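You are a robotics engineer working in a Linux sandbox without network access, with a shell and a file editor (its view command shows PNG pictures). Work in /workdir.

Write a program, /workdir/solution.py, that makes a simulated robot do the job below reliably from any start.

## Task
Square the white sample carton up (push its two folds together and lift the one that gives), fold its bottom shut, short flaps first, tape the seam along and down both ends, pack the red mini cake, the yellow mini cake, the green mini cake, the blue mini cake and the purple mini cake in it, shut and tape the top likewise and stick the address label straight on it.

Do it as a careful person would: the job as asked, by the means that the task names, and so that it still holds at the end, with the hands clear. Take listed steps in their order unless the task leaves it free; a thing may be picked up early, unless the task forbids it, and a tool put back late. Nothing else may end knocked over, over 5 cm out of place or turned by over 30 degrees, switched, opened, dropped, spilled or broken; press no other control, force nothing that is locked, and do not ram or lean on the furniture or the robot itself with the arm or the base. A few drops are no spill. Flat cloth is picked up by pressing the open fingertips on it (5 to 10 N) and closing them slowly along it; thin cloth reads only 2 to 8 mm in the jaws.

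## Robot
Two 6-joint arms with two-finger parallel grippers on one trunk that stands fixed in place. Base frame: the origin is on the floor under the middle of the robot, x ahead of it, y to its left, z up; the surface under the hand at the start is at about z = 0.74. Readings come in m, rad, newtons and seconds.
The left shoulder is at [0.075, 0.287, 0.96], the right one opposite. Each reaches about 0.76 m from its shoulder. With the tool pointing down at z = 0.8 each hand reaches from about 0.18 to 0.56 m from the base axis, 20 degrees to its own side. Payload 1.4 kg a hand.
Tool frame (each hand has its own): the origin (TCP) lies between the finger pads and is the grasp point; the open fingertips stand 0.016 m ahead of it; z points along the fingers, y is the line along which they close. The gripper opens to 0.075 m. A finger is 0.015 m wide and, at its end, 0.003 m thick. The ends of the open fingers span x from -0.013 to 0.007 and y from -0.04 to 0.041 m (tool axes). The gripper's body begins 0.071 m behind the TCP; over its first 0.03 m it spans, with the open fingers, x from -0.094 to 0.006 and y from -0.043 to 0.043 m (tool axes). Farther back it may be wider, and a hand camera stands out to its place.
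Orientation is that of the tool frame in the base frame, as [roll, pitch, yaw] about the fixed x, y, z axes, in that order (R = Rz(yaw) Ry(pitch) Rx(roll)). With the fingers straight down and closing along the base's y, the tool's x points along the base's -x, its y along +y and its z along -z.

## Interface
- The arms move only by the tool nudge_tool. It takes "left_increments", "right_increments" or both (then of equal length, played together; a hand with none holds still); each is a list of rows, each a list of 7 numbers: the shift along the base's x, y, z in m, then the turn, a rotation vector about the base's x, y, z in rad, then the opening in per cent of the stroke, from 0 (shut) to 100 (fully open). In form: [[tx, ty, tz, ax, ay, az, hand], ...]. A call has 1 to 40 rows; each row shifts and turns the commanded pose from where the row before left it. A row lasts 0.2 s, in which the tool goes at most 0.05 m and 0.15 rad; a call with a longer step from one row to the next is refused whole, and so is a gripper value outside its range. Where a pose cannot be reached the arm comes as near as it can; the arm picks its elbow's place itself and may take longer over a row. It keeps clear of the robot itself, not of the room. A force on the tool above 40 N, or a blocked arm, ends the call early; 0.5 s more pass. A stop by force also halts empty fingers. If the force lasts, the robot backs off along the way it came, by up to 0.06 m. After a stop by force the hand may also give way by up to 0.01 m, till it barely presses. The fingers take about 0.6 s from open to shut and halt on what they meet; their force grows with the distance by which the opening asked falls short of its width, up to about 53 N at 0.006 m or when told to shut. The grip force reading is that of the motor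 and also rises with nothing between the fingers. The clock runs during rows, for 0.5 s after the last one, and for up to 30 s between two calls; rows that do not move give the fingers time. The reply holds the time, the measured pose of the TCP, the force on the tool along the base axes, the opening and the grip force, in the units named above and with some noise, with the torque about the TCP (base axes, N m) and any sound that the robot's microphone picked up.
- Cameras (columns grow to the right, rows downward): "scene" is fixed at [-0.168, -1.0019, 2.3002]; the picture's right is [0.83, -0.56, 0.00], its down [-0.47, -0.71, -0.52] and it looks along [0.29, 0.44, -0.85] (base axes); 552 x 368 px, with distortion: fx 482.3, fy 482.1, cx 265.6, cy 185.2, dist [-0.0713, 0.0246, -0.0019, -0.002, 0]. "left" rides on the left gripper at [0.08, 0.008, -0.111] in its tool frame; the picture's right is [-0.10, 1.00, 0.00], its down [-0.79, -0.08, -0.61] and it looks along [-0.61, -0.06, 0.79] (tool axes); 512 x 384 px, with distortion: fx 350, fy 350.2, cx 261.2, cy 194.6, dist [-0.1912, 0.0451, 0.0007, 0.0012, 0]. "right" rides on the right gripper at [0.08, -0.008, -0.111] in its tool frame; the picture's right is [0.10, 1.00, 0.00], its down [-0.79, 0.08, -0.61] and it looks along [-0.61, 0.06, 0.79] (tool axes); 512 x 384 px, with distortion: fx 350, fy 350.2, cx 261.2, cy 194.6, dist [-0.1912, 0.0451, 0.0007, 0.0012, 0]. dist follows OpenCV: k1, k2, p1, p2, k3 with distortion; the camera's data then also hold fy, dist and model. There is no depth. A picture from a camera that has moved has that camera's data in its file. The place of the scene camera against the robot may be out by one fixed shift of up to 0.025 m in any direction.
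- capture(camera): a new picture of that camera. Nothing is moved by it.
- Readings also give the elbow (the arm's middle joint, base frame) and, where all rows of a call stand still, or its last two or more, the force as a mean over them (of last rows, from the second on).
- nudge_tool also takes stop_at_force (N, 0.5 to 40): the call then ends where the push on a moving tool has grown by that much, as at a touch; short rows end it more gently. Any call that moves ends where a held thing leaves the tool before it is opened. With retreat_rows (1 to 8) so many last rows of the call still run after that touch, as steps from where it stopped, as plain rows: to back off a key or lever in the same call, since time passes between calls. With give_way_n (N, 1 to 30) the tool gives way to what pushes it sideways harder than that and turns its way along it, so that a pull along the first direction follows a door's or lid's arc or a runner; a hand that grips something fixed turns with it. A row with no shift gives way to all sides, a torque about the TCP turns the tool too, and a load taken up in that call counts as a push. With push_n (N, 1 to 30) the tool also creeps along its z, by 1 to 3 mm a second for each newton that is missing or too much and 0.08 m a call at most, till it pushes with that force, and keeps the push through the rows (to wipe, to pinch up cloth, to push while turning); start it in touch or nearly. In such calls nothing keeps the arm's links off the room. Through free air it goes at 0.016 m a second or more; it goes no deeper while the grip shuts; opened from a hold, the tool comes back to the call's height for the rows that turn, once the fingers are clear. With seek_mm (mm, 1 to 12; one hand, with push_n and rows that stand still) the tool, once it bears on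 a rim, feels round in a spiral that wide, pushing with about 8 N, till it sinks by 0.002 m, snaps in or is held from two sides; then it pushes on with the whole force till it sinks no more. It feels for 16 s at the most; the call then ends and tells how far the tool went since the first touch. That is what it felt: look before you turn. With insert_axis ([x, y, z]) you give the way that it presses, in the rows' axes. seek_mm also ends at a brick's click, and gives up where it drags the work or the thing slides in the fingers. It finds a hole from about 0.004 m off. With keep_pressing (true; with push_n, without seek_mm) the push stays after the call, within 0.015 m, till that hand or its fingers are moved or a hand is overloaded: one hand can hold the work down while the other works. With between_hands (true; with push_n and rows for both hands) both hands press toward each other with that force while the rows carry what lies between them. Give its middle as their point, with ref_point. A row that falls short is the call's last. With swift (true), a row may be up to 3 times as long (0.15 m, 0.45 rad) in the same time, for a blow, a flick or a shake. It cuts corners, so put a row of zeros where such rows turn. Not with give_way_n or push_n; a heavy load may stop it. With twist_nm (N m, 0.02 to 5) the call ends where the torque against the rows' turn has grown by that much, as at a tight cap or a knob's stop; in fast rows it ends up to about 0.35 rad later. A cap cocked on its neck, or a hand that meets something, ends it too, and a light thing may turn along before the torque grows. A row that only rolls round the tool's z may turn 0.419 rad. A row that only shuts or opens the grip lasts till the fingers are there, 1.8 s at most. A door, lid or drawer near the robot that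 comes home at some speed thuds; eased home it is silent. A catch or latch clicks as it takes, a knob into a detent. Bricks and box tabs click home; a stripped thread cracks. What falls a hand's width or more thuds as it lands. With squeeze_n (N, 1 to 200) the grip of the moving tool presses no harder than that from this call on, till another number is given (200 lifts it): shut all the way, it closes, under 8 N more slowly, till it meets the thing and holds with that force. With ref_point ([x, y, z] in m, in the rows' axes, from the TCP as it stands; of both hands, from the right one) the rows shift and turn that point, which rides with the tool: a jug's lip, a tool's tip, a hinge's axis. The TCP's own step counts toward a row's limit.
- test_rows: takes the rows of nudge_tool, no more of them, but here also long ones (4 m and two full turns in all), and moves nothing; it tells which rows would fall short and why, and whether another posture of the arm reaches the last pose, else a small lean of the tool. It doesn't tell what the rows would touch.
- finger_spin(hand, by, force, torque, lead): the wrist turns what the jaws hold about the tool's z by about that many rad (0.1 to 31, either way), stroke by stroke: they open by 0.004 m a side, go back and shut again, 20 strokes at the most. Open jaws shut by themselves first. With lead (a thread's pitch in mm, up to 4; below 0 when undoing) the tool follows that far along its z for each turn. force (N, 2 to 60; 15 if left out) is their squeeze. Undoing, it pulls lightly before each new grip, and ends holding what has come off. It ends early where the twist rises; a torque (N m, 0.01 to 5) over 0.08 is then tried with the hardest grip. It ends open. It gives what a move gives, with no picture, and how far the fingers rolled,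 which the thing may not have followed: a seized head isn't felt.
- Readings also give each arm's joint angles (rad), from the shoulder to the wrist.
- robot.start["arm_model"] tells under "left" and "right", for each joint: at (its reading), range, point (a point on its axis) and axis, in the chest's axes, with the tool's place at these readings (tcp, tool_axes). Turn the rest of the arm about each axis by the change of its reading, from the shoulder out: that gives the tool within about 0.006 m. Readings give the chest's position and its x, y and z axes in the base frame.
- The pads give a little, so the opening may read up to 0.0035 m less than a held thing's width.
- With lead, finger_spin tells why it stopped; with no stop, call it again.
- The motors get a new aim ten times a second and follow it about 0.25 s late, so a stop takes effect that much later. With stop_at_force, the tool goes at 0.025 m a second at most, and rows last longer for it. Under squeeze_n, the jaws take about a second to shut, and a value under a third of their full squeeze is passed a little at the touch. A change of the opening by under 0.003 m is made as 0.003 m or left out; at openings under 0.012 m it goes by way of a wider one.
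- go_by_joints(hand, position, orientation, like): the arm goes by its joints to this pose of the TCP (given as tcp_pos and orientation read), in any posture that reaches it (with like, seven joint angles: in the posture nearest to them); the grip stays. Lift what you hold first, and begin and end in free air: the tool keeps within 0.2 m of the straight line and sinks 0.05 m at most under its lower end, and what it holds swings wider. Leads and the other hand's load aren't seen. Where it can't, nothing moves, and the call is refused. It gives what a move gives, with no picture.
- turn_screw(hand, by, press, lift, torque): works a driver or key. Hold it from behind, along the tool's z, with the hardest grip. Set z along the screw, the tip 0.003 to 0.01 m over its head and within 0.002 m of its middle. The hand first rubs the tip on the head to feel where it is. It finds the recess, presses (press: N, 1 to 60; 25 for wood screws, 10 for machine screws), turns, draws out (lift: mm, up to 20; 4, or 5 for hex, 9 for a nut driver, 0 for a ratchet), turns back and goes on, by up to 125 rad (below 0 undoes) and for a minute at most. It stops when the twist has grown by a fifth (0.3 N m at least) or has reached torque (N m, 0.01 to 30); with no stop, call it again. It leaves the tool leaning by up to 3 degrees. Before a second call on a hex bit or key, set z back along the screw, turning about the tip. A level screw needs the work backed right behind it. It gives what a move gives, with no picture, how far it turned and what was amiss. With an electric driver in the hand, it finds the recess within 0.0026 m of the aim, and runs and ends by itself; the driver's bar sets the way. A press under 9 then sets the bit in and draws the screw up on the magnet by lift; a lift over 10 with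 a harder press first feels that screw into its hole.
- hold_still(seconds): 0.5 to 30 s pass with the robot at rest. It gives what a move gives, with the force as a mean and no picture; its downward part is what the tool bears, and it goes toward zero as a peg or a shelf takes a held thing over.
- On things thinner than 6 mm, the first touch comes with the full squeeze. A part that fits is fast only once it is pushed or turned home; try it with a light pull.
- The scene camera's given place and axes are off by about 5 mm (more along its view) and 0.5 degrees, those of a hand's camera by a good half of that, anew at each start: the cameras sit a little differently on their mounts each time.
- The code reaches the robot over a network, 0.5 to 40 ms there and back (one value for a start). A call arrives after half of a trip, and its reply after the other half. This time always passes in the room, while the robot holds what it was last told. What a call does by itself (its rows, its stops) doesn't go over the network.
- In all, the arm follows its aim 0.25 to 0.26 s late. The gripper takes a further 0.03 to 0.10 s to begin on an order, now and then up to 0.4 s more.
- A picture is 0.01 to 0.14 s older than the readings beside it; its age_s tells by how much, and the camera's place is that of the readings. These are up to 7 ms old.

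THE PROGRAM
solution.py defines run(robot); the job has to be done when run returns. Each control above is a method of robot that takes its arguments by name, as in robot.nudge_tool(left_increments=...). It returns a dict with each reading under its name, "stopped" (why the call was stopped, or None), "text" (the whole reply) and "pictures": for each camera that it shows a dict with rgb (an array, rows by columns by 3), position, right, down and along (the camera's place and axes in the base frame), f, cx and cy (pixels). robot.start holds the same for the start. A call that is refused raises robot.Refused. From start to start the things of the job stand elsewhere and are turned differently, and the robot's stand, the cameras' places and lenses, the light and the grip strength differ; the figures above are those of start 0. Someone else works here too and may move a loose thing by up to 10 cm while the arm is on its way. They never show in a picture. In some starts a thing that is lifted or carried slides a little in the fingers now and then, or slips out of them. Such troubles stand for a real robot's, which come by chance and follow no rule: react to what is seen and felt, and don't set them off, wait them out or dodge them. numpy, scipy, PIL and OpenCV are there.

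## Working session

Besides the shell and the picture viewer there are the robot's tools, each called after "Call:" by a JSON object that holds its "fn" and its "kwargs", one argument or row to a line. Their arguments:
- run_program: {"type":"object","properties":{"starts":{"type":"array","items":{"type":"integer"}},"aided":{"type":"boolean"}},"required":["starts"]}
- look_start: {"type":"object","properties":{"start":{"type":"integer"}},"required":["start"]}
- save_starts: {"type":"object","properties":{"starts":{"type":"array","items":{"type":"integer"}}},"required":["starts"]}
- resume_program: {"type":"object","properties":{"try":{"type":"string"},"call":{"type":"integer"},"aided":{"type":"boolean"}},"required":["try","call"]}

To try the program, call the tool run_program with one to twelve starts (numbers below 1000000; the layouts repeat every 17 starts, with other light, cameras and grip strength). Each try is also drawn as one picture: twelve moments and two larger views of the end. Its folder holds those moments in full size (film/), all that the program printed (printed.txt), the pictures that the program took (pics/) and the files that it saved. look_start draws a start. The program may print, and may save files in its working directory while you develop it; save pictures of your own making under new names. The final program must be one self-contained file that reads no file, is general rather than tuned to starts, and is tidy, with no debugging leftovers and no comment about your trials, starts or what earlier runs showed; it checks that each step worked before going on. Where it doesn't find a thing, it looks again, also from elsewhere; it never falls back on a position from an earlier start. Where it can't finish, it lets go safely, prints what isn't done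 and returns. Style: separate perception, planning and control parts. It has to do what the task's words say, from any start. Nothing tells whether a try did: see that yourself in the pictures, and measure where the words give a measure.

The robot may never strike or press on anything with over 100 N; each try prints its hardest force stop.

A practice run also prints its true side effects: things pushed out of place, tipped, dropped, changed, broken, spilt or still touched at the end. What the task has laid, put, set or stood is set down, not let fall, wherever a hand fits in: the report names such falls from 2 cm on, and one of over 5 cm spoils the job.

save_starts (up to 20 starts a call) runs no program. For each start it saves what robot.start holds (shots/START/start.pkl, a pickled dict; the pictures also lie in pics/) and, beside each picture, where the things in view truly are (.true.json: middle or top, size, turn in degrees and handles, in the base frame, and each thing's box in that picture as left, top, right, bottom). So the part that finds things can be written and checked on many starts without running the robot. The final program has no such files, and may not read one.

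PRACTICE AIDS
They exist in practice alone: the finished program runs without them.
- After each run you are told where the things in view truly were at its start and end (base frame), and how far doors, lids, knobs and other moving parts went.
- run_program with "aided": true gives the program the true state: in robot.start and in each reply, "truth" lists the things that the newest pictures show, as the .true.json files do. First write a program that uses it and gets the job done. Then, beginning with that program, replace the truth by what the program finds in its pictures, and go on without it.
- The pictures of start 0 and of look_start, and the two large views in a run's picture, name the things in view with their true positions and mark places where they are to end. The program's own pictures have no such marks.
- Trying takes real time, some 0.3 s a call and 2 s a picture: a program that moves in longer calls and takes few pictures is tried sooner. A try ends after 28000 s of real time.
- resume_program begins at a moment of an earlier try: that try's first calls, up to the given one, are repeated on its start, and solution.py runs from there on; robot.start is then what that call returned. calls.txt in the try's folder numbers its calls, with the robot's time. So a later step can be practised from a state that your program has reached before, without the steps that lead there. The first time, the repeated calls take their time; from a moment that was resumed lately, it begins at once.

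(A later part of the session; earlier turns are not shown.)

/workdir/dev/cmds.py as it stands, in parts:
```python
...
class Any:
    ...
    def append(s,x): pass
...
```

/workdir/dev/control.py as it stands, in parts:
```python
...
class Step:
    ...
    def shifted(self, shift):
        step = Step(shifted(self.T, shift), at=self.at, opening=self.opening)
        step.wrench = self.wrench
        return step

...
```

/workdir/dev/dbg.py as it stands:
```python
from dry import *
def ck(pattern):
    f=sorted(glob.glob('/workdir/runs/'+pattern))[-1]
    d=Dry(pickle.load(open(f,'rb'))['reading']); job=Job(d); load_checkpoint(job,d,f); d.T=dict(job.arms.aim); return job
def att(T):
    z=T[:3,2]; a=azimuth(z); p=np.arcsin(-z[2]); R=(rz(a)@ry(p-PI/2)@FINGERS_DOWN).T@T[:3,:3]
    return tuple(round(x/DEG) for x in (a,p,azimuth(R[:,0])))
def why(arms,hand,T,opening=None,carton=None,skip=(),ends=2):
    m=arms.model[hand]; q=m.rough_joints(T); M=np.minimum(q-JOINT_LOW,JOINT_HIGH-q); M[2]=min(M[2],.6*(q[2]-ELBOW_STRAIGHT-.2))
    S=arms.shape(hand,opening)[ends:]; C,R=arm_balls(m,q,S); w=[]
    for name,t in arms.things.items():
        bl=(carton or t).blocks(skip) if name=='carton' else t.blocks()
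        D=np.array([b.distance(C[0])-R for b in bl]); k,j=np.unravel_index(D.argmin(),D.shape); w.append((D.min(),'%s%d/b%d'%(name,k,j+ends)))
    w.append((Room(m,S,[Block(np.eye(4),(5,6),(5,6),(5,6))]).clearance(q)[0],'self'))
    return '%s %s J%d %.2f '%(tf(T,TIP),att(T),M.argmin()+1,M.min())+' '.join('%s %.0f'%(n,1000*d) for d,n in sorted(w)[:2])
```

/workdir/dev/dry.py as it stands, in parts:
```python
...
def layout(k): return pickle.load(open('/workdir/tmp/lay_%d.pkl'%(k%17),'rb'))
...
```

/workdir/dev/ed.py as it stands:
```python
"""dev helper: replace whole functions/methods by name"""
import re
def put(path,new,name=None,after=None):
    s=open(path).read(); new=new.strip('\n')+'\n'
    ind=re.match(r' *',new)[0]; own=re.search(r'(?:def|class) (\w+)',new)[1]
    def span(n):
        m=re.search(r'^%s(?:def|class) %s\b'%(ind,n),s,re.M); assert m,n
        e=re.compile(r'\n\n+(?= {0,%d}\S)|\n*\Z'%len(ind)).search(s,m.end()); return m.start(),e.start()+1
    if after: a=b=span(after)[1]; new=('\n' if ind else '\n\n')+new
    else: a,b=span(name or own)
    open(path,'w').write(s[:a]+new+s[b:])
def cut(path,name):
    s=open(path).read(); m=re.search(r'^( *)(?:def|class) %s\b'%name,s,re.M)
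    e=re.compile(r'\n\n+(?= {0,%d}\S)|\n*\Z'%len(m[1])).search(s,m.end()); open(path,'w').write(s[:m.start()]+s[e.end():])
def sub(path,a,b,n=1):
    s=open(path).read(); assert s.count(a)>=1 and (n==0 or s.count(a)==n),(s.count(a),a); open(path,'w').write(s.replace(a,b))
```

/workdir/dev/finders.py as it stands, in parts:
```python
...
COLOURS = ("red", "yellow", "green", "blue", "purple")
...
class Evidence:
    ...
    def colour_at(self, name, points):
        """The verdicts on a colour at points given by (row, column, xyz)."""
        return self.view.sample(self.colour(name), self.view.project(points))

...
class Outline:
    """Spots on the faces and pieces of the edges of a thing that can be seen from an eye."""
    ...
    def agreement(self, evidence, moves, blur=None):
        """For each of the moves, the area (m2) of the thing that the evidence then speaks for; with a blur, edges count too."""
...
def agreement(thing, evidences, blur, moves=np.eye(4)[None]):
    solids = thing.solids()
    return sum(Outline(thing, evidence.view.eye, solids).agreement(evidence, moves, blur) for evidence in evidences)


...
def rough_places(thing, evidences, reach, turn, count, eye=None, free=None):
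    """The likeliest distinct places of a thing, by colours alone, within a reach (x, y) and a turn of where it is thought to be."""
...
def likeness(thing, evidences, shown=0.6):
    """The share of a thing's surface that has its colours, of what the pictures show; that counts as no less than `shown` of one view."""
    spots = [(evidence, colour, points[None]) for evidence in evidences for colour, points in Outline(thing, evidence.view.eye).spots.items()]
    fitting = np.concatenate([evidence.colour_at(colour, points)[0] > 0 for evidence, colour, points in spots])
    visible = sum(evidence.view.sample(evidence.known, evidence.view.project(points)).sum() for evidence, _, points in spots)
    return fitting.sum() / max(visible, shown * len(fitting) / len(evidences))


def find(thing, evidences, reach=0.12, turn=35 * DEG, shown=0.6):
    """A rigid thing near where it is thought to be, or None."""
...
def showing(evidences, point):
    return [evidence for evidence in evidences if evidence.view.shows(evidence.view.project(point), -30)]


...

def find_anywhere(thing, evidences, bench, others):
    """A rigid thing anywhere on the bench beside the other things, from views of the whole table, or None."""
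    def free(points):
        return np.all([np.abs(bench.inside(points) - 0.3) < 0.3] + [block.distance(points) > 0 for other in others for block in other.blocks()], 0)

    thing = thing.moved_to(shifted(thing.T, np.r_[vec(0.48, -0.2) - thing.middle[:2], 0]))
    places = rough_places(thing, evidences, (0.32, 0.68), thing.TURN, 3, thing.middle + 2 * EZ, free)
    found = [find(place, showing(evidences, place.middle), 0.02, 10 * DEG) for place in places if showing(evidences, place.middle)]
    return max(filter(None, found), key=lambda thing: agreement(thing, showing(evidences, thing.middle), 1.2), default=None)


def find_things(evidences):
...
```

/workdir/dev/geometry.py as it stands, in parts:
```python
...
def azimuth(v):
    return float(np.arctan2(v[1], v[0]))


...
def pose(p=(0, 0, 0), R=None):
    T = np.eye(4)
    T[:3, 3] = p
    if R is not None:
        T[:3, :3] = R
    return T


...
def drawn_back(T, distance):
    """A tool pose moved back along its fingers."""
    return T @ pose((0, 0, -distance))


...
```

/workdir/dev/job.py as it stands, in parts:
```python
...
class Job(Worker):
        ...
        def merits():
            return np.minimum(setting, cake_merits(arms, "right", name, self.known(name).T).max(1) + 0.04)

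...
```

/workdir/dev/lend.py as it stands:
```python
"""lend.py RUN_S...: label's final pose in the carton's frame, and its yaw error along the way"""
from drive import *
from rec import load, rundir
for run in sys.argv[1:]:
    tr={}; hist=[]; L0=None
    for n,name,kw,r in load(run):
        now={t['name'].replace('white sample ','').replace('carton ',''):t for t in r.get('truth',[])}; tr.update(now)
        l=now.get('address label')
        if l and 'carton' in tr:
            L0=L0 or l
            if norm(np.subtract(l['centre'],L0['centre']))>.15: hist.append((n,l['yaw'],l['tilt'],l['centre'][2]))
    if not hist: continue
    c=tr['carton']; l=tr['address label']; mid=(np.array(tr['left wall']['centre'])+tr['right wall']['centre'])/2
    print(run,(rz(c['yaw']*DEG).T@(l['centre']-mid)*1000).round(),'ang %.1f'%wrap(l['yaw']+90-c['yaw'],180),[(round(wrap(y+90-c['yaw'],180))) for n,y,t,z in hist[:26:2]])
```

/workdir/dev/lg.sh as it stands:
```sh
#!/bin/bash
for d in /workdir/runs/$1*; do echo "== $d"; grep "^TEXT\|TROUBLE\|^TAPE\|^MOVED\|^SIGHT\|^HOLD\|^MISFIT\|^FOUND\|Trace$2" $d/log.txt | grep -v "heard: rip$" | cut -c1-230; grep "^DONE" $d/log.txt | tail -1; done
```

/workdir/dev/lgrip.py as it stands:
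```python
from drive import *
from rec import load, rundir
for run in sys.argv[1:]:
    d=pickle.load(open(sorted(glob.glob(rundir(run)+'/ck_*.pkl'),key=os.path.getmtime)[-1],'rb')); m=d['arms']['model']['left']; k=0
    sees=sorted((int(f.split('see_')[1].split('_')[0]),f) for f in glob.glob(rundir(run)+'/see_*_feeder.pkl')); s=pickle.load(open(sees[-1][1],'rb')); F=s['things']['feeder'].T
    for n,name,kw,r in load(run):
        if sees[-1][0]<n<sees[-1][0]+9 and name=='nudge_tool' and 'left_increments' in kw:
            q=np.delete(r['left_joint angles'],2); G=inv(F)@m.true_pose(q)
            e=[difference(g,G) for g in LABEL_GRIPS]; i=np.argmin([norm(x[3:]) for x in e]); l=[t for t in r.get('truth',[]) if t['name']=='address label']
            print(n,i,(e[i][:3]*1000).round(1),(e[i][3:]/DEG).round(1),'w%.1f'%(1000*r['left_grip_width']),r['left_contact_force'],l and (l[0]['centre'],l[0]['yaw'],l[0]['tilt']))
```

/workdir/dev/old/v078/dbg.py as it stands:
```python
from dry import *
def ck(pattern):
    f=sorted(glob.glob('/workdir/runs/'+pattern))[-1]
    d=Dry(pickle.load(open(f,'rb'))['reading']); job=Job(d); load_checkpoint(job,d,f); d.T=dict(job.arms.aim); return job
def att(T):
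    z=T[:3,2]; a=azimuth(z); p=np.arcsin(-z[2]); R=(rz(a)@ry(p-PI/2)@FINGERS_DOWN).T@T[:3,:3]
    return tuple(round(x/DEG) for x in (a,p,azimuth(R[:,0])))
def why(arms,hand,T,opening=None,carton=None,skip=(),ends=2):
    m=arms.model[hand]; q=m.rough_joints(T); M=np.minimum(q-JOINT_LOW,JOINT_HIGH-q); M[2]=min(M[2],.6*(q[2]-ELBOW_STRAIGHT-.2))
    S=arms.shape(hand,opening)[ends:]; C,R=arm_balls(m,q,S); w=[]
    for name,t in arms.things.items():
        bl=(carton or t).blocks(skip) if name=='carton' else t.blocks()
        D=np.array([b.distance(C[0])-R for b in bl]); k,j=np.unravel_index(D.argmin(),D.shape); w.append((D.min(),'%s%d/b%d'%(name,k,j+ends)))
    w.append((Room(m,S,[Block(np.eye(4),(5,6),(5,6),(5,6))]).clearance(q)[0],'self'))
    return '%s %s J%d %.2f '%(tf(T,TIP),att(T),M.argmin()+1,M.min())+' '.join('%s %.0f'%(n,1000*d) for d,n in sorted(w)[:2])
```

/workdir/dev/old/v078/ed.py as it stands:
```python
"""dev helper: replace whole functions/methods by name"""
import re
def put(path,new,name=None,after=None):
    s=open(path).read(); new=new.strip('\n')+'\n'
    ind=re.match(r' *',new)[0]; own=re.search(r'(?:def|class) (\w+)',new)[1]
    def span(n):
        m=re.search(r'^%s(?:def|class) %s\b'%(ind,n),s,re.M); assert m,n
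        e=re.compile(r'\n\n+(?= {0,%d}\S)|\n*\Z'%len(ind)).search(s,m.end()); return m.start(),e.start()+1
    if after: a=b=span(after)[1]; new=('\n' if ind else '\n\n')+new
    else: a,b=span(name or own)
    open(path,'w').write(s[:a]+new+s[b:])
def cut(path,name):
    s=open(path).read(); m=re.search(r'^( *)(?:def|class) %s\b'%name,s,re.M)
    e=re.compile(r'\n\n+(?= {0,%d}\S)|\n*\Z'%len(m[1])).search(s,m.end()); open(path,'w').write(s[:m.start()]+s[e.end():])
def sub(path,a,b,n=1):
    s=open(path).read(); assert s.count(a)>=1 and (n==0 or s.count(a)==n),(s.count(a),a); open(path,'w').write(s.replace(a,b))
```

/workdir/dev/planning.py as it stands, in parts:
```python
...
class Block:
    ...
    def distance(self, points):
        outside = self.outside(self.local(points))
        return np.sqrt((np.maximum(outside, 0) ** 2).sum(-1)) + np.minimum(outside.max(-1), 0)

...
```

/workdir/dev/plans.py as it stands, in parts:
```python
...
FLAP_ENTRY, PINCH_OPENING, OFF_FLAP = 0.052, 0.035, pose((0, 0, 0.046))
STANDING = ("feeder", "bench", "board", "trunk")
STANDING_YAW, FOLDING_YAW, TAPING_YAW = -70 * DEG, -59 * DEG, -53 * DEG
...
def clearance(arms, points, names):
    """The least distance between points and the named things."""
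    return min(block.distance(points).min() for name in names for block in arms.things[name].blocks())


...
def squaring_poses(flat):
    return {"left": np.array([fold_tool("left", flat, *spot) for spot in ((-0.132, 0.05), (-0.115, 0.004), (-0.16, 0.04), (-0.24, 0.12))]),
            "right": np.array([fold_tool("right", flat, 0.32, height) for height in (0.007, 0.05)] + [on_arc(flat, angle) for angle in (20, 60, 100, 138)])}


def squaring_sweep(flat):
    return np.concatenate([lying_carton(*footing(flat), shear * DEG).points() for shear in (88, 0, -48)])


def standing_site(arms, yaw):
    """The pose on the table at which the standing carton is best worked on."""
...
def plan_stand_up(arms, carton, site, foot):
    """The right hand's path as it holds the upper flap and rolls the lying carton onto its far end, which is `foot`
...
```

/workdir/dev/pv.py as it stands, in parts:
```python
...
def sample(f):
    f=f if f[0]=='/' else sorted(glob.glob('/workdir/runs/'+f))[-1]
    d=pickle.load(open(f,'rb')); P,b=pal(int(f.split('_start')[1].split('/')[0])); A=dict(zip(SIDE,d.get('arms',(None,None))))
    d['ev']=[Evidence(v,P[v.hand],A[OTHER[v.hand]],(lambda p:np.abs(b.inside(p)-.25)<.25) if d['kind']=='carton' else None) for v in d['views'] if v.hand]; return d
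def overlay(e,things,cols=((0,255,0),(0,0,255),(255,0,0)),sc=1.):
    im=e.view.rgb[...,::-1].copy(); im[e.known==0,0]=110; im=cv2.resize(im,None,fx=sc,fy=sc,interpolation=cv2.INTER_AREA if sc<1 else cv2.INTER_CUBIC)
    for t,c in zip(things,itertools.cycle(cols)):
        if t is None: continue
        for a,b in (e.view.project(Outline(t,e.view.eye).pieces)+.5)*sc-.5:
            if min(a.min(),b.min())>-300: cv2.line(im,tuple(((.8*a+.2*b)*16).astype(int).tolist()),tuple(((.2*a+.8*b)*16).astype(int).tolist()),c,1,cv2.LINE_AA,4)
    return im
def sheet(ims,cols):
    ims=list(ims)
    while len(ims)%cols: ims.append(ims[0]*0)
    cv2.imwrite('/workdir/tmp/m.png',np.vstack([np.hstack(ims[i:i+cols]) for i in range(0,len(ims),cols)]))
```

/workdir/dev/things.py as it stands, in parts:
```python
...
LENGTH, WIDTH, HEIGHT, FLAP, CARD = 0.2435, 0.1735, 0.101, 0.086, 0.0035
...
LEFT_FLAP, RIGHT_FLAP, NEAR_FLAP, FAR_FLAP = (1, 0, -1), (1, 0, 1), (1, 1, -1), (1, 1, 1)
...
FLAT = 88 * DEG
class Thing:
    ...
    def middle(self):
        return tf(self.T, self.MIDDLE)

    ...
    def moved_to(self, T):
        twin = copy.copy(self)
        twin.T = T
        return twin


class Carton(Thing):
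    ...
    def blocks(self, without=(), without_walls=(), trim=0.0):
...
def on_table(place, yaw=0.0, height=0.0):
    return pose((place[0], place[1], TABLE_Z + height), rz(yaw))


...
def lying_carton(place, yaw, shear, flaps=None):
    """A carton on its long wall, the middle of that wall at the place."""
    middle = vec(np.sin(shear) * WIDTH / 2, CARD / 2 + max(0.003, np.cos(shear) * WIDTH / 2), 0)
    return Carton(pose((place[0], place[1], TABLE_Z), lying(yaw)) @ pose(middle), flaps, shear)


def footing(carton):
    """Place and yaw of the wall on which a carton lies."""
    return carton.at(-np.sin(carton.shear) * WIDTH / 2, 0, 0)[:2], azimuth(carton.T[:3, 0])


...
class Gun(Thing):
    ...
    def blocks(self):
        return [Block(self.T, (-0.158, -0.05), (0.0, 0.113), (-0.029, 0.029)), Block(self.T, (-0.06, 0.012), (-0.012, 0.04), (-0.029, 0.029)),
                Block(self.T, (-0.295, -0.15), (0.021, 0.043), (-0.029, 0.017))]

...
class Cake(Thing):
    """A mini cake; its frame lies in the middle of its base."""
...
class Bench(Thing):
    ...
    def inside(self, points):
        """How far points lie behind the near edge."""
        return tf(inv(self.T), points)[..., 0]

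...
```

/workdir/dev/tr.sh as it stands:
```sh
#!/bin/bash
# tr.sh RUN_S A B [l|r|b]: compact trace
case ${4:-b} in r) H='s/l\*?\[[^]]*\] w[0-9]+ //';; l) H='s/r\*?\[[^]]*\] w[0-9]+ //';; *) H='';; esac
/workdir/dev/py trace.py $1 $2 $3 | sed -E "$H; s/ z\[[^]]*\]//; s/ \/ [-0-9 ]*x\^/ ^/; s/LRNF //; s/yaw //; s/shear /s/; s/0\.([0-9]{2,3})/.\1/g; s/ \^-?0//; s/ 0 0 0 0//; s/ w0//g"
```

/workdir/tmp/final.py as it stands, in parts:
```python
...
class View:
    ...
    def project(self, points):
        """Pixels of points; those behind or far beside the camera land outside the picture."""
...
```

```bash
cd /workdir/dev; export OMP_NUM_THREADS=1 OPENBLAS_NUM_THREADS=1; ./lg.sh 083 | grep -v "^FOUND\|no room"; grep "^SEE\|^FOUND" ../runs/083_start238/log.txt | head -6 | cut -c1-200; ./py glean.py 83_201 83_209 83_222| sed 's#/-\?[0-9]*/#/#g' | tr '\t' ' '; ./py lend.py 83_201 83_209 83_222; ./py lgrip.py 83_222 83_201 | cut -c1-120; sed -n 80,155p plans.py
```

```text
== /workdir/runs/083_start201
MISFIT 0.33
SIGHT 259 [-4.039 -0.309  0.78 ] like 0.93 true [-3.242 -2.611  0.087] gap 0.048
HOLD -1.8
TEXT 278 heard: rip, rip
TEXT 295 heard: snap
TAPE 1.01 0.048 0.048 True
SIGHT 647 [-3.134  0.002  2.45 ] like 0.98 true [-1.593 -0.79   1.17 ] gap 0.048
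HOLD -1.9
TEXT 666 heard: rip, rip
TEXT 671 heard: rip, rip
TEXT 683 heard: snap
TAPE 1.00 0.048 0.048 True
DONE 744 label t=1349 real=2419 cpu=177
== /workdir/runs/083_start209
MISFIT 0.37
SIGHT 278 [-3.125 -0.057  1.48 ] like 0.96 true [-3.184 -0.47   0.056] gap 0.042
HOLD -4.9
TEXT 297 heard: rip, rip
TEXT 314 heard: snap
TAPE 1.01 0.048 0.048 True
SIGHT 649 [-6.001 -0.001  0.212] like 0.91 true [-4.604 -0.341  0.633] gap 0.042
HOLD -3.8
TEXT 683 heard: snap
TAPE 1.00 0.048 0.048 True
DONE 743 label t=1352 real=2403 cpu=169
== /workdir/runs/083_start222
MISFIT 0.32
SIGHT 235 [-0.21   0.009  4.222] like 0.94 true [-3.782 -0.665  1.207] gap 0.042
HOLD -6.1
TEXT 254 heard: rip, rip
TEXT 259 heard: rip, rip
TEXT 271 heard: snap
TAPE 1.00 0.048 0.048 True
TEXT 341 left hand out of reach, approached as far as the arm can: row 13 (row 13: the arm would meet the other arm; short by 0.009 m and 0.087 rad)
SIGHT 647 [ 0.938  0.017 -1.011] like 0.88 true [-2.047 -3.109 -2.684] gap 0.044
HOLD -5.6
TEXT 665 heard: rip, rip
TEXT 670 heard: rip, rip
TEXT 682 heard: snap
TAPE 1.00 0.048 0.048 True
DONE 743 label t=1393 real=2413 cpu=179
== /workdir/runs/083_start238
MISFIT 0.33
DONE 51 survey t=40 real=125 cpu=36
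FOUND gun [ 0.4  -0.65] [6 7 0.9] carton [ 0.33 -0.31] [6 3 0.1] feeder [ 0.58 -0.05] [2 4 0.1] red [ 0.28 -0.67] [-97 -618 0.0] yellow [0.26 0.04] [3 2 0.0] green [ 0.38 -0.05] [3 3 0.0] blue [0.44 0
SEE 74 drag at [ 0.364 -0.284  0.745] yaw -92.3 z[-1.    0.04  0.  ] shear 88.0 LRNF 0 0 0 0 / 0 0 0 0 off -6 -7 -2.3 like 1.00 ERR 6 1 0.6 z-2 sh0.0 fl 0 0 0 0
SEE 83 drag at [ 0.368 -0.275  0.745] yaw -89.2 z[-1.   -0.01  0.  ] shear 88.0 LRNF 0 0 0 0 / 0 0 0 0 off -2 2 0.8 like 1.00 ERR 3 3 0.7 z-2 sh0.0 fl 0 0 0 0
SEE 88 make_room at [ 0.369 -0.276  0.745] yaw -89.6 z[-1.   -0.01  0.  ] shear 88.0 LRNF 0 0 0 0 / 0 0 0 0 off 1 -1 -0.4 like 1.00 ERR 4 2 0.3 z-2 sh0.0 fl 0 0 0 0
SEE 109 lean_over at [ 0.356 -0.218  0.828] yaw -96.1 z[-0.99  0.11  0.  ] shear -4.0 LRNF 0 0 16 0 / 0 0 0 0 off -12 -29 -6.5 like 0.99 ERR 3 -4 0.2 z-0 sh-2.8 fl -0 0 16 0
SEE 124 recover at [ 0.356 -0.212  0.828] yaw -95.7 z[-1.   0.1  0. ] shear -1.3 LRNF 0 0 2 0 / 0 0 0 0 off -0 6 0.4 like 0.99 ERR 3 2 0.5 z-0 sh-0.1 fl -0 0 1 0
83_201 267 0/3* 4/3* 0/5* 3/5* -1/7* 1/6* 2/6* 1/5* 0/0* 1/0 1/1*
83_201 655 4/1* 4/1* 4/5 4/4* -1/5* 1/4* 5/5* 1/4* -1/0* 1/-2 3/-1*
83_209 286 -2/3* 0/2* -2/6* 3/6* 0/6* 1/6* 0/8* 3/6* 3/0* 3/0 5/0*
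83_209 655 1/2* -1/3* -2/5* 2/4* -3/6* -2/6* 0/6* -1/6* -1/0* -2/0* -1/1
83_222 243 1/1* -1/-1* 0/4* 4/4* 1/5* 3/6* 5/6* 6/4* 4/-2* 4/-1 6/-1*
83_222 654 0/0* -1/1* -1/3* 4/4* 1/4* 0/5* 3/5* 3/4* 0/-1* 1/-3 3/-3
83_201 [-15.  -5.  53.] ang -2.0 [0, 0, 0, -1, -2, -2, -2, -2, -2, -2, -2, -2, -2]
83_209 [-12.   3.  53.] ang -1.0 [-2, -2, -2, -4, -5, -1, -1, -1, -1, -1, -1, -1, -1]
83_222 [-17.  -3.  53.] ang -4.0 [-4, -4, -4, -6, -8, -7, -4, -4, -4, -4, -4, -4, -4]
709 15 [-37.   -2.5   9.9] [-0.5 -0.4 -0. ] w34.1 [0.2, 0.0, 1.8] ([0.712, 0.004, 0.815], -69.0, 0)
710 15 [-1.4 -1.5  4.7] [-0.6 -0.4  0.4] w34.1 [-3.4, 0.9, 0.8] ([0.712, 0.004, 0.815], -69.0, 0)
711 15 [-2.9  1.3  0.1] [0.5 0.5 0.5] w34.1 [2.5, -1.8, -2.5] ([0.712, 0.004, 0.815], -69.0, 0)
712 15 [-1.5  1.4  7.1] [0.5 0.7 0.2] w34.1 [0.0, -0.8, -2.1] ([0.712, 0.004, 0.815], -69.0, 0)
713 15 [-0.6 -0.  10.8] [ 0.2  0.4 -0.3] w34.1 [0.7, -0.2, -4.9] ([0.712, 0.004, 0.816], -69.0, 0)
714 15 [-0.2 -0.  11.2] [ 0.3  0.2 -0.4] w34.1 [-1.9, 1.1, -0.3] ([0.712, 0.004, 0.817], -69.0, 0)
715 15 [ 4.5 -3.6 28.3] [-1.9 -1.4  0.3] w0.3 [0.2, 0.0, -0.7] ([0.719, 0.0, 0.834], -73.0, 17)
716 15 [-28.   -0.6  42.8] [ 0.2  0.1 -0.3] w0.3 [5.1, -1.5, -1.9] ([0.687, -0.005, 0.841], -74.0, 24)
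710 4 [-36.4  -4.    4.6] [-0.2  0.2  0.2] w34.0 [-2.1, 1.0, 1.8] ([0.689, 0.163, 0.815], -47.0, 0)
711 4 [-0.6 -2.4  4. ] [0.1 0.2 0.3] w34.0 [-3.0, 1.2, 0.5] ([0.689, 0.163, 0.815], -47.0, 0)
712 4 [-0.7 -2.   3.4] [0.2 0.2 0.3] w34.0 [3.1, -1.2, -1.9] ([0.689, 0.163, 0.815], -47.0, 0)
713 4 [-0.5  0.9  1.7] [0.9 0.3 0.1] w34.0 [6.5, -4.1, -3.7] ([0.689, 0.163, 0.815], -47.0, 0)
714 4 [-0.3 -0.1  5.2] [ 0.5  0.3 -0. ] w34.0 [3.8, -3.1, -2.5] ([0.689, 0.163, 0.815], -47.0, 0)
715 4 [ 0.1 -0.8 10.5] [-0.3 -0.2 -0.1] w34.0 [4.3, -2.5, -0.8] ([0.689, 0.163, 0.815], -47.0, 0)
716 4 [ 0.2  0.4 10.7] [-0.  -0.1 -0.2] w0.4 [2.3, -2.4, 0.3] ([0.691, 0.163, 0.823], -48.0, 4)
717 4 [-26.7  -3.8  41.4] [ 0.4  0.4 -0.2] w0.4 [9.6, -6.2, -3.3] ([0.672, 0.144, 0.838], -48.0, 24)
def plan_squaring_site(arms, flat, enough):
    """The flat carton at the nearest place where it can be squared and then stood up; where it lies, if that has merit enough."""
    here, movable = footing(flat), [name for name in arms.things if name not in (*STANDING, "table")]
    sites = [here] + [(vec(x, y), yaw * DEG) for x in np.arange(0.35, 0.5, 0.02) for y in np.arange(-0.25, -0.16, 0.02) for yaw in (-100, -90, -80)]
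    sites.sort(key=lambda site: norm(site[0] - here[0]) + 0.2 * abs(site[1] - here[1]))
    stand, found = standing_site(arms, STANDING_YAW), (-9, flat)
    with arms.supposing(dict.fromkeys(movable)):
        for place, yaw in sites:
            there = lying_carton(place, yaw, FLAT)
            merit = 10 * min(clearance(arms, squaring_sweep(there), STANDING), arms.things["bench"].inside(np.r_[place, 0]) - 0.08)
            for hand, poses in squaring_poses(there).items():
                if merit > found[0]:
                    merit = min(merit, arms.merits(hand, poses, 0, ("table",)).min())
            if merit > found[0]:
                merit = min(merit, plan_stand_up(arms, lying_carton(place, yaw, 0), stand, HEIGHT / 2 + FLAP)[2] + 0.02)
            if merit > found[0]:
                found = (merit, there)
            if merit > (enough if place is here[0] else 0.13):
                break
    require(found[0], "square the carton")
    return flat if separation(found[1], flat) < 0.012 else found[1]


def squaring_zone(arms, flat, there):
    """Points that the carton and the hands pass as it is brought to its site, squared and stood up."""
    way = [flat.moved_to(between(flat.T, there.T, part)).points() for part in (0.33, 0.66) if there is not flat]
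    hands = [arms.spheres(hand, poses, 0) for hand, poses in squaring_poses(there).items()]
    hands = [(centres - radii[:, None] * EZ).reshape(-1, 3) for centres, radii in hands]
    stands = [Carton(raised(standing_site(arms, yaw), TOP)).points() for yaw in (STANDING_YAW, TAPING_YAW)]
    return np.concatenate([squaring_sweep(there)] + way + hands + stands)


def plan_stand_up(arms, carton, site, foot):
    """The right hand's path as it holds the upper flap and rolls the lying carton onto its far end, which is `foot`
    from the middle. Returns the pose that meets the flap, the path, its merit and the carton at the end."""
    corner, apex = vec(0, -(WIDTH + CARD) / 2, -foot), np.arctan2(foot + 0.05, 0.175)
    first, yaw, last = azimuth(carton.T[:3, 0]), azimuth(site[:3, 0]), tf(site, (0, corner[1], 0))
    start = tf(pose((*carton.T[:2, 3], TABLE_Z - corner[1]), lying(first)), corner)
    tips = np.r_[np.linspace(0, apex, 5), np.linspace(apex, PI / 2, 5)[1:]]
    cartons = [carton.moved_to(placed(lying(first + (yaw - first) * part) @ rx(-tip), corner, start + (last - start) * part))
               for tip, part in zip(tips, np.minimum(1, tips / apex))]
    slopes = np.arange(0, 125, 5) * DEG
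    grips = np.array([pose((0, side, 0.065), frame(vec(0, np.sin(slant * DEG), -np.cos(slant * DEG)), y=flip * EX))
                      for side in (-0.04, 0, 0.04) for slant in range(-45, 46, 15) for flip in (1, -1)])
    merits = np.full((len(tips), len(grips), len(slopes)), -1.0)
    for row, c, tip in zip(merits, cartons, tips):
        lead = np.interp(tip, [0, apex, PI / 2], [0, 18 * DEG, -25 * DEG])
        fit = (slopes - tip > lead - 1e-6) & (slopes - tip < (31 if tip == 0 else 46) * DEG)
        flaps = np.array([c.flap(FAR_FLAP, tip - slope) for slope in slopes[fit]])
        row[:, fit] = arms.merits("right", flaps[None] @ grips[:, None], 0.02, ("carton",), c.blocks((FAR_FLAP,)), ends=6)
    meets = np.array([[pose((carton.flap(FAR_FLAP) @ grip)[:3, 3], (cartons[0].flap(FAR_FLAP, -slope) @ grip)[:3, :3]) for slope in slopes[:7]]
                      for grip in grips])
    for back in (0, FLAP_ENTRY):
        merits[0, :, :7] = np.minimum(merits[0, :, :7], arms.merits("right", drawn_back(meets, back), 0.05, ("carton",)) - 0.05)
    leaving = drawn_back(np.array([cartons[-1].flap(FAR_FLAP, PI / 2 - slope) for slope in slopes])[None] @ grips[:, None], 0.045)
    merits[-1] = np.minimum(merits[-1], arms.merits("right", leaving, 0.05, ("carton",)) + 0.05)
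    merits = np.minimum(merits, 0.3 - 1.5 * np.abs(grips[:, 1, 3, None]) - 0.12 * np.abs(grips[:, 1, 2, None]))
    merits[0] = np.minimum(merits[0], 0.3 - 0.25 * slopes)
    k, chosen, merit = roomiest(merits, 6)
    return meets[k, chosen[0]], [c.flap(FAR_FLAP, tip - slopes[j]) @ grips[k] for c, tip, j in zip(cartons, tips, chosen)], merit, cartons[-1]


def plan_lay_down(arms, carton):
    """The right fingertip presses beside the far top edge of the upside-down carton, tips it beyond its balance and lets it down
    by sliding up its face. Returns the path, its merit and the lying carton."""
    foot, spot = vec(0, (WIDTH + CARD) / 2, -HEIGHT / 2 - FLAP), vec(0, 0.066, TOP)
    cartons = [carton.moved_to(carton.T @ placed(rx(-tip * DEG), foot, foot)) for tip in (0, 12, 24, 35, 46, 56, 64, 90)]
    points = [c.at(*spot) for c in cartons[:5]]
    poses = poses_at(points + [points[-1] + rise * EZ for rise in (0.03, 0.06, 0.11)], ATTITUDES)
    merits = [np.min([arms.merits("right", row, 0, ("carton",), c.blocks(), ends=6), -ATTITUDES[:, :, 2] @ c.T[:3, 2] - upright,
                      0.45 - (upright > 0) * np.abs(ATTITUDES[:, :, 0] @ c.T[:3, 2])], 0)
              for row, c, upright in zip(poses, cartons, (0.65, 0.6, 0.5, 0.3, 0.1, -1, -1, -1))]
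    return (*smoothest(poses, merits), cartons[-1].other_end())


def plan_turning_site(arms, carton):
```

```bash
cd /workdir/dev; export OMP_NUM_THREADS=1 OPENBLAS_NUM_THREADS=1; cat > /tmp/v.py <<'E'
from pv import *
d=sample('083_start238/see_0*things*'); ev=d['ev']; T=d['things']; ims=[]
true=Cake(on_table((.302,.277)),'red'); 
for t in (true,T['red']):
    es=showing(ev,t.middle); x=find(t,es,.02,10*DEG)
    print(len(es),'like %.2f'%likeness(t,es),x and (x.middle,likeness(x,es),agreement(x,es,1.2)))
    for e in es[:4]:
        u,v=e.view.project(t.middle); im=overlay(e,[t],sc=3); ims.append(cv2.getRectSubPix(im,(300,240),(float(3*u),float(3*v))))
        sp=Outline(t,e.view.eye).spots; hsv=cv2.cvtColor(e.rgb,cv2.COLOR_RGB2HSV)
        print(' ',e.view.hand,(u.round(),v.round()),{c:(e.colour_at(c,p[None])>0).mean().round(2) for c,p in sp.items()},np.median(e.view.sample(hsv,e.view.project(sp['red'][None]))[0],0))
    while len(ims)%4: ims.append(ims[0]*0)
sheet(ims,4)
E
./py /tmp/v.py; ./tr.sh 83_238 93 107 b | cut -c1-150; grep -n "^def squaring_sweep" -A8 plans.py
```

```text
4 like 0.89 (array([0.304, 0.277, 0.76 ]), (0.9104055328513047), array([0.013]))
  left ((250.0), (85.0)) {np.str_('white'): (0.6), np.str_('red'): (0.95)} [355.442   0.92    0.96 ]
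  left ((185.0), (206.0)) {np.str_('white'): (0.0), np.str_('red'): (0.59)} [354.837   0.892   0.853]
  left ((534.0), (319.0)) {np.str_('white'): (0.0), np.str_('red'): (0.01)} [0. 0. 0.]
  left ((310.0), (373.0)) {np.str_('white'): (0.0), np.str_('red'): (0.0)} [202.623   0.17    0.168]
6 like 0.62 (array([ 0.279, -0.67 ,  0.76 ]), (0.6183432482568925), array([0.009]))
  left ((173.0), (346.0)) {np.str_('white'): (0.0), np.str_('red'): (0.0)} [157.428   0.115   0.093]
  right ((436.0), (41.0)) {np.str_('white'): (0.0), np.str_('red'): (0.76)} [8.856 0.655 0.705]
  right ((216.0), (2.0)) {np.str_('white'): (0.0), np.str_('red'): (0.3)} [1.33  0.284 0.561]
  right ((266.0), (400.0)) {np.str_('white'): (0.0), np.str_('red'): (0.0)} [0. 0. 0.]
93 l*[361 -57 738] r*[367 -484 739] [.364 -.277 .748] -89.9 s88.0
94 l*[361 -57 738] r*[371 -485 745] [.364 -.277 .748] -89.9 s88.0
95 l*[367 -67 740] r*[371 -476 748] [.365 -.274 .748] -90.0 s88.0
96 l*[368 -70 742] r*[373 -472 749] [.365 -.274 .747] -90.1 s87.9
97 l*[368 -74 744] r*[373 -468 750] [.365 -.274 .748] -90.1 s87.6
98 l*[368 -74 744] r*[374 -469 751] [.365 -.274 .748] -90.1 s87.5
99 l*[371 -76 745] r*[379 -470 763] [.368 -.275 .755] -89.9 s83.3 ^-1
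100 l*[370 -72 742] r*[375 -442 841] [.367 -.26 .794] -89.9 s54.0
101 l*[369 -67 738] r*[371 -299 911] [.367 -.187 .829] -89.9 s-3.2
102 l*[369 50 858] r*[371 -282 908] [.367 -.178 .827] -89.8 s-9.3
103 l[369 50 857] r*[371 -209 864] [.362 -.154 .803] -94.8 s-45.0
104 l[369 50 857] r[371 -209 864] [.362 -.153 .803] -94.9 s-45.0
105 l[369 50 857] r*[370 -297 956] [.353 -.214 .829] -96.3 s-1.6
106 l*[296 -6 1009] w75 r*[289 -247 1002] w75 [.353 -.214 .829] -96.3 s-1.2
107 l[296 -6 1009] w75 r[289 -247 1002] w75 [.353 -.214 .829] -96.3 s-1.2
66:def squaring_sweep(flat):
67-    return np.concatenate([lying_carton(*footing(flat), shear * DEG).points() for shear in (88, 0, -48)])
68-
69-
70-def standing_site(arms, yaw):
71-    """The pose on the table at which the standing carton is best worked on."""
72-    sites = [on_table((x, y), yaw) for x in np.arange(0.42, 0.475, 0.01) for y in np.arange(-0.26, -0.155, 0.01)]
73-    outline, merits = Carton(pose(TOP * EZ)).points(), []
74-    for site in sites:
```

View /workdir/tmp/m.png

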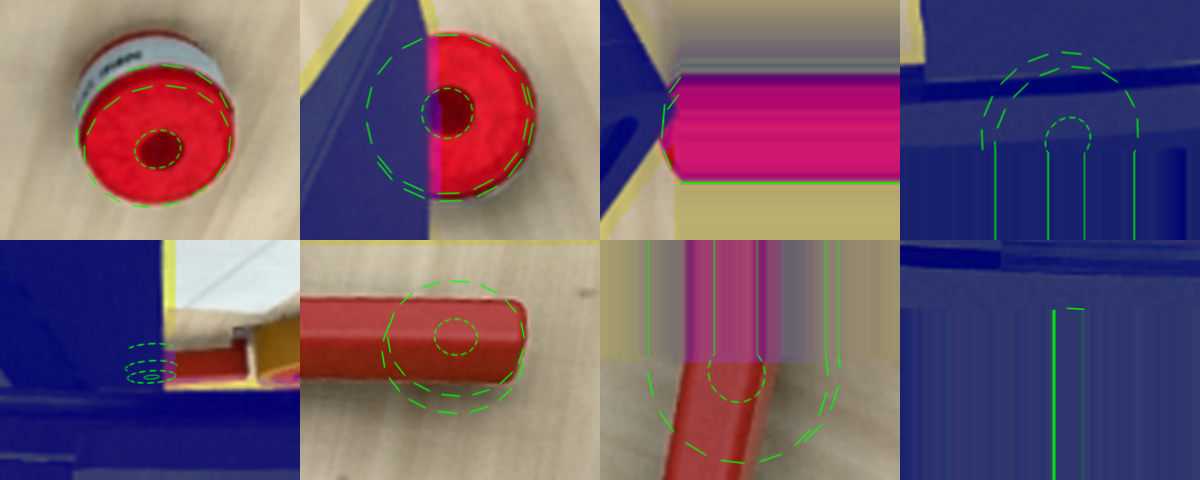

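```bash
cd /workdir/dev; export OMP_NUM_THREADS=1 OPENBLAS_NUM_THREADS=1; cat > /tmp/e.py <<'E'
from ed import *
put('finders.py','''def find_anywhere(thing, evidences, bench, others):
    """A rigid thing anywhere on the bench beside the other things, from views of the whole table, or None."""
    def free(points):
        return np.all([np.abs(bench.inside(points) - 0.3) < 0.3] + [block.distance(points) > 0.018 for other in others for block in other.blocks()], 0)

    thing = thing.moved_to(shifted(thing.T, np.r_[vec(0.48, -0.2) - thing.middle[:2], 0]))
    places = rough_places(thing, evidences, (0.32, 0.68), thing.TURN, 3 if thing.TURN else 6, thing.middle + 2 * EZ, free)
    found = [find(place, showing(evidences, place.middle), 0.02, 10 * DEG) for place in places if showing(evidences, place.middle)]
    return max((thing for thing in found if thing and free(thing.middle)),
               key=lambda thing: agreement(thing, showing(evidences, thing.middle), 1.2), default=None)
''')
E
./py /tmp/e.py; sed -n 33,65p plans.py; ls ../runs/083_start238/ck*; cat > /tmp/t.py <<'E'
from dbg import *
job=ck('083_start238/ck_124*'); a=job.arms; c=job.carton; stand=standing_site(a,STANDING_YAW); print(stand[:2,3],footing(c))
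m,p,merit,_=plan_stand_up(a,c,stand,HEIGHT/2+FLAP); print(merit)
for T in [drawn_back(m,FLAP_ENTRY),m]+p[::2]: print(why(a,'right',T,.05,c,(FAR_FLAP,)))
for n in (*COLOURS,'gun','carton'): a.things.pop(n)
for yaw in (-100,-90,-80):
  for y in (-.25,-.23,-.21,-.19):
    o=[]
    for x in (.35,.37,.39,.41,.43):
        place=vec(x,y); there=lying_carton(place,yaw*DEG,FLAT)
        o.append('%3.0f %3.0f %3.0f %3.0f'%(1000*clearance(a,squaring_sweep(there),STANDING),*[100*a.merits(h,P,0,('table',)).min() for h,P in squaring_poses(there).items()],100*plan_stand_up(a,lying_carton(place,yaw*DEG,0),stand,HEIGHT/2+FLAP)[2]))
    print(yaw,y,*o,sep=' | ')
E
./py /tmp/t.py
```

```text
    """Closed fingertips on spots of the carton's upper side, and their paths as they take it to the goal."""
    cartons = [carton.moved_to(between(carton.T, goal, part)) for part in np.linspace(0, 1, 4)]
    poses = {hand: poses_at([c.at(*spot) for c in cartons], STEEP) for hand, spot in spots.items()}
    merits = {hand: [np.minimum(arms.merits(hand, row, 0, ("carton", "table"), c.blocks(), ends=4), -0.62 - STEEP[:, 2, 2])
                     for row, c in zip(poses[hand], cartons)] for hand in spots}
    if len(spots) == 2:
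        return smoothest_pair(arms, poses, merits, 0)
    path, merit = smoothest(poses["right"], merits["right"])
    return {"right": path}, merit


def clearance(arms, points, names):
    """The least distance between points and the named things."""
    return min(block.distance(points).min() for name in names for block in arms.things[name].blocks())


def fold_tool(hand, flat, along_wall, height):
    """A closed fingertip on the middle line of the flat carton, measured from the middle of its lower long wall."""
    place, yaw = footing(flat)
    u, tilt = heading(yaw), {"left": 32, "right": 25}[hand] * DEG
    return placed(frame(SIDE[hand] * u * np.sin(tilt) - EZ * np.cos(tilt), x=cross(u, EZ)), TIP, tf(on_table(place, yaw), (along_wall, 0, height)))


def on_arc(flat, angle):
    """The right hand on the carton's right fold when the short walls stand at this angle (degrees)."""
    return fold_tool("right", flat, LENGTH / 2 + 0.169 * np.cos(angle * DEG), 0.002 + 0.169 * np.sin(angle * DEG))


def squaring_poses(flat):
    return {"left": np.array([fold_tool("left", flat, *spot) for spot in ((-0.132, 0.05), (-0.115, 0.004), (-0.16, 0.04), (-0.24, 0.12))]),
            "right": np.array([fold_tool("right", flat, 0.32, height) for height in (0.007, 0.05)] + [on_arc(flat, angle) for angle in (20, 60, 100, 138)])}


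../runs/083_start238/ck_051_upend.pkl
../runs/083_start238/ck_074_upend.pkl
../runs/083_start238/ck_083_upend.pkl
../runs/083_start238/ck_088_upend.pkl
../runs/083_start238/ck_109_upend.pkl
../runs/083_start238/ck_124_upend.pkl
../runs/083_start238/ck_139_upend.pkl
../runs/083_start238/ck_154_upend.pkl
../runs/083_start238/ck_169_upend.pkl
../runs/083_start238/ck_184_upend.pkl
../runs/083_start238/ck_199_upend.pkl
[ 0.44 -0.21] (array([ 0.355, -0.214]), -1.6707963267948964)
-0.05569712769818626
[ 0.212 -0.218  0.931] (-39, 26, -106) J4 0.10 self 9 trunk1/b23 22
[ 0.248 -0.247  0.908] (-39, 26, -106) J4 0.45 self -1 carton3/b19 36
[ 0.257 -0.248  0.941] (-39, 26, -106) J4 0.36 self 20 carton3/b20 41
[ 0.293 -0.296  1.011] (-32, 38, -117) J4 0.53 carton4/b3 85 self 88
[ 0.352 -0.291  1.043] (-34, 52, -137) J4 0.39 carton4/b3 120 self 156
[ 0.441 -0.259  1.025] (-34, 52, -137) J4 0.51 carton9/b3 102 trunk0/b38 177
[ 0.517 -0.231  0.973] (-34, 52, -137) J6 0.53 carton9/b3 51 board0/b2 150
-100 | -0.25 |   4  18  16  -3 |  -4   5  14  16 | -11 -12  11  16 | -15 -17   7  17 | -15 -35  -1  17
-100 | -0.23 |  -5  11  20  -3 | -15  -9  18  16 | -15 -17  16  17 | -17 -17  13  19 | -24 -18   9  17
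-100 | -0.21 |  -2  16  24  -4 | -19  -3  22  10 | -27 -17  20  19 | -35 -17  17  19 | -35 -18  14  19
-100 | -0.19 |   1  22  28  -7 | -17   5  26  10 | -31 -13  24  19 | -35 -17  22  17 | -35 -17  18  19
-90 | -0.25 |  10  44  -4 -16 |   4  24 -15  -5 | -12   4 -36  10 | -15 -13 -43  15 | -19 -17 -50  17
-90 | -0.23 |  17  45   5 -11 |   4  26  -2   0 | -13   7 -14  14 | -30 -11 -37  12 | -35 -17 -44  17
-90 | -0.21 |  18  47  11  -7 |   5  28   7  -3 | -13  11  -1   9 | -23  -3 -15  15 | -35 -17 -38  17
-90 | -0.19 |  20  51  15  -9 |   1  34  12   5 | -14  18   8  14 | -27   3  -1  17 | -34 -14 -20  18
-80 | -0.25 |   9  53 -43 -15 |  26  58 -51 -18 |   9  38 -59  -3 |  -3  18 -71   4 | -21  -1 -85  16
-80 | -0.23 |   9  53 -37 -15 |  20  56 -45 -15 |   5  37 -53   0 |  -6  18 -61   9 | -21   2 -75  12
-80 | -0.21 |   9  53 -22 -17 |  23  57 -39  -2 |   5  39 -47   9 | -10  23 -55  11 | -27   7 -66  17
-80 | -0.19 |   9  53  -8  -6 |  14  59 -34   8 |   0  42 -42   5 |  -3  27 -50  17 | -21  14 -58  17
```

```bash
cd /workdir/dev; export OMP_NUM_THREADS=1 OPENBLAS_NUM_THREADS=1; cat > /tmp/t.py <<'E'
from dry import *
for k in range(17):
    L=layout(k); B=L['bench'].T; B=B@pose((0,tf(inv(B),L['board'].middle)[1],0)); iB=inv(B)
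    f=lambda n:'%4.0f %4.0f'%tuple(1000*tf(iB,L[n].middle)[:2]); a=lambda n:'%4.0f'%(azimuth((iB@L[n].T)[:3,0])/DEG)
    print('%2d robot %4.0f %4.0f %3.0f'%(k,*1000*iB[:2,3],azimuth(iB[:3,0])/DEG),'| bd',f('board')[:4],a('board'),*['| '+f(n)+a(n) for n in ('carton','gun','feeder')],*['|'+f(n) for n in COLOURS])
E
./py /tmp/t.py
```

```text
 0 robot -179  387   4 | bd  465    0 |  170  101-106 |  270 -227   8 |  395  383 -19 | 103  685 |  81  450 | 200  367 | 244  584 | 144  546
 1 robot -340  260   0 | bd  525   -5 |  191   26 -87 |  270 -267  -3 |  390  273  20 | 233  543 |  97  421 | 106  324 | 255  458 | 247  296
 2 robot -236  178   0 | bd  495    5 |  232  -53 -62 |  341 -433  36 |  379  241 -15 | 118  390 | 208  437 |  63  223 | 254  247 | 147  241
 3 robot -221  310  -3 | bd  540   -0 |  142   -6 -90 |  212 -331  10 |  336  356   0 |  79  484 | 106  325 | 196  274 | 313  199 | 160  512
 4 robot -283  268   3 | bd  535    0 |  215  -32 -87 |  212 -326  10 |  337  360  -0 | 141  522 | 279  474 |  67  266 | 242  247 |  51  538
 5 robot -315  244   3 | bd  495   -7 |  224  -54-107 |  319 -361 -14 |  380  275  11 |  75  332 | 334  448 |  78  174 | 241  314 | 208  223
 6 robot -204  180   6 | bd  540   -0 |  185   -3 -90 |  213 -341  11 |  339  346   0 | 123  502 | 294  241 |  93  396 |  44  487 | 202  360
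 7 robot -308  236   1 | bd  490   -2 |  163  -37 -87 |  295 -332  14 |  338  330   1 | 197  515 | 384  114 | 222  253 | 138  351 |  97  444
 8 robot -245  274   6 | bd  500   -7 |  166  -95-106 |  197 -388   3 |  346  350 -25 |  68  391 | 170  440 | 105  217 | 159  349 | 276  181
 9 robot -300  420   0 | bd  450    8 |  122  100 -82 |  192 -258   4 |  280  559  29 | 151  654 |  83  459 |  55  364 |  58  572 | 253  405
10 robot -194  321  -6 | bd  495    2 |  256  -83 -52 |  205 -407  35 |  382  295 -17 |  92  491 |  68  300 | 158  202 | 286  431 | 235  336
11 robot -308  407   3 | bd  520   -7 |  232   82-114 |  230 -246  20 |  370  434 -18 | 137  594 |  80  346 | 235  472 | 228  562 | 198  377
12 robot -290  357   5 | bd  540   -0 |  186   -9 -90 |  211 -346  10 |  338  342  -0 | 142  448 |  79  349 |  80  263 | 225  466 | 176  246
13 robot -278  210  -2 | bd  480   11 |  240  -60 -50 |  264 -384   2 |  347  370  22 |  59  445 |  72  309 |  90  181 | 159  336 | 254  248
14 robot -330  232  -5 | bd  460    5 |  181  -18 -77 |  229 -290   6 |  387  342  38 | 123  258 | 274  493 |  73  368 | 104  458 | 214  291
15 robot -161  204  -1 | bd  480    0 |  136  -85 -98 |  337 -345  -0 |  323  362   8 | 174  461 |  91  184 |  69  327 | 201  329 | 196  230
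16 robot -322  348   2 | bd  455    7 |  188   -8 -84 |  227 -309   1 |  281  407  23 | 128  473 |  79  257 | 150  608 |  69  383 | 191  256
```

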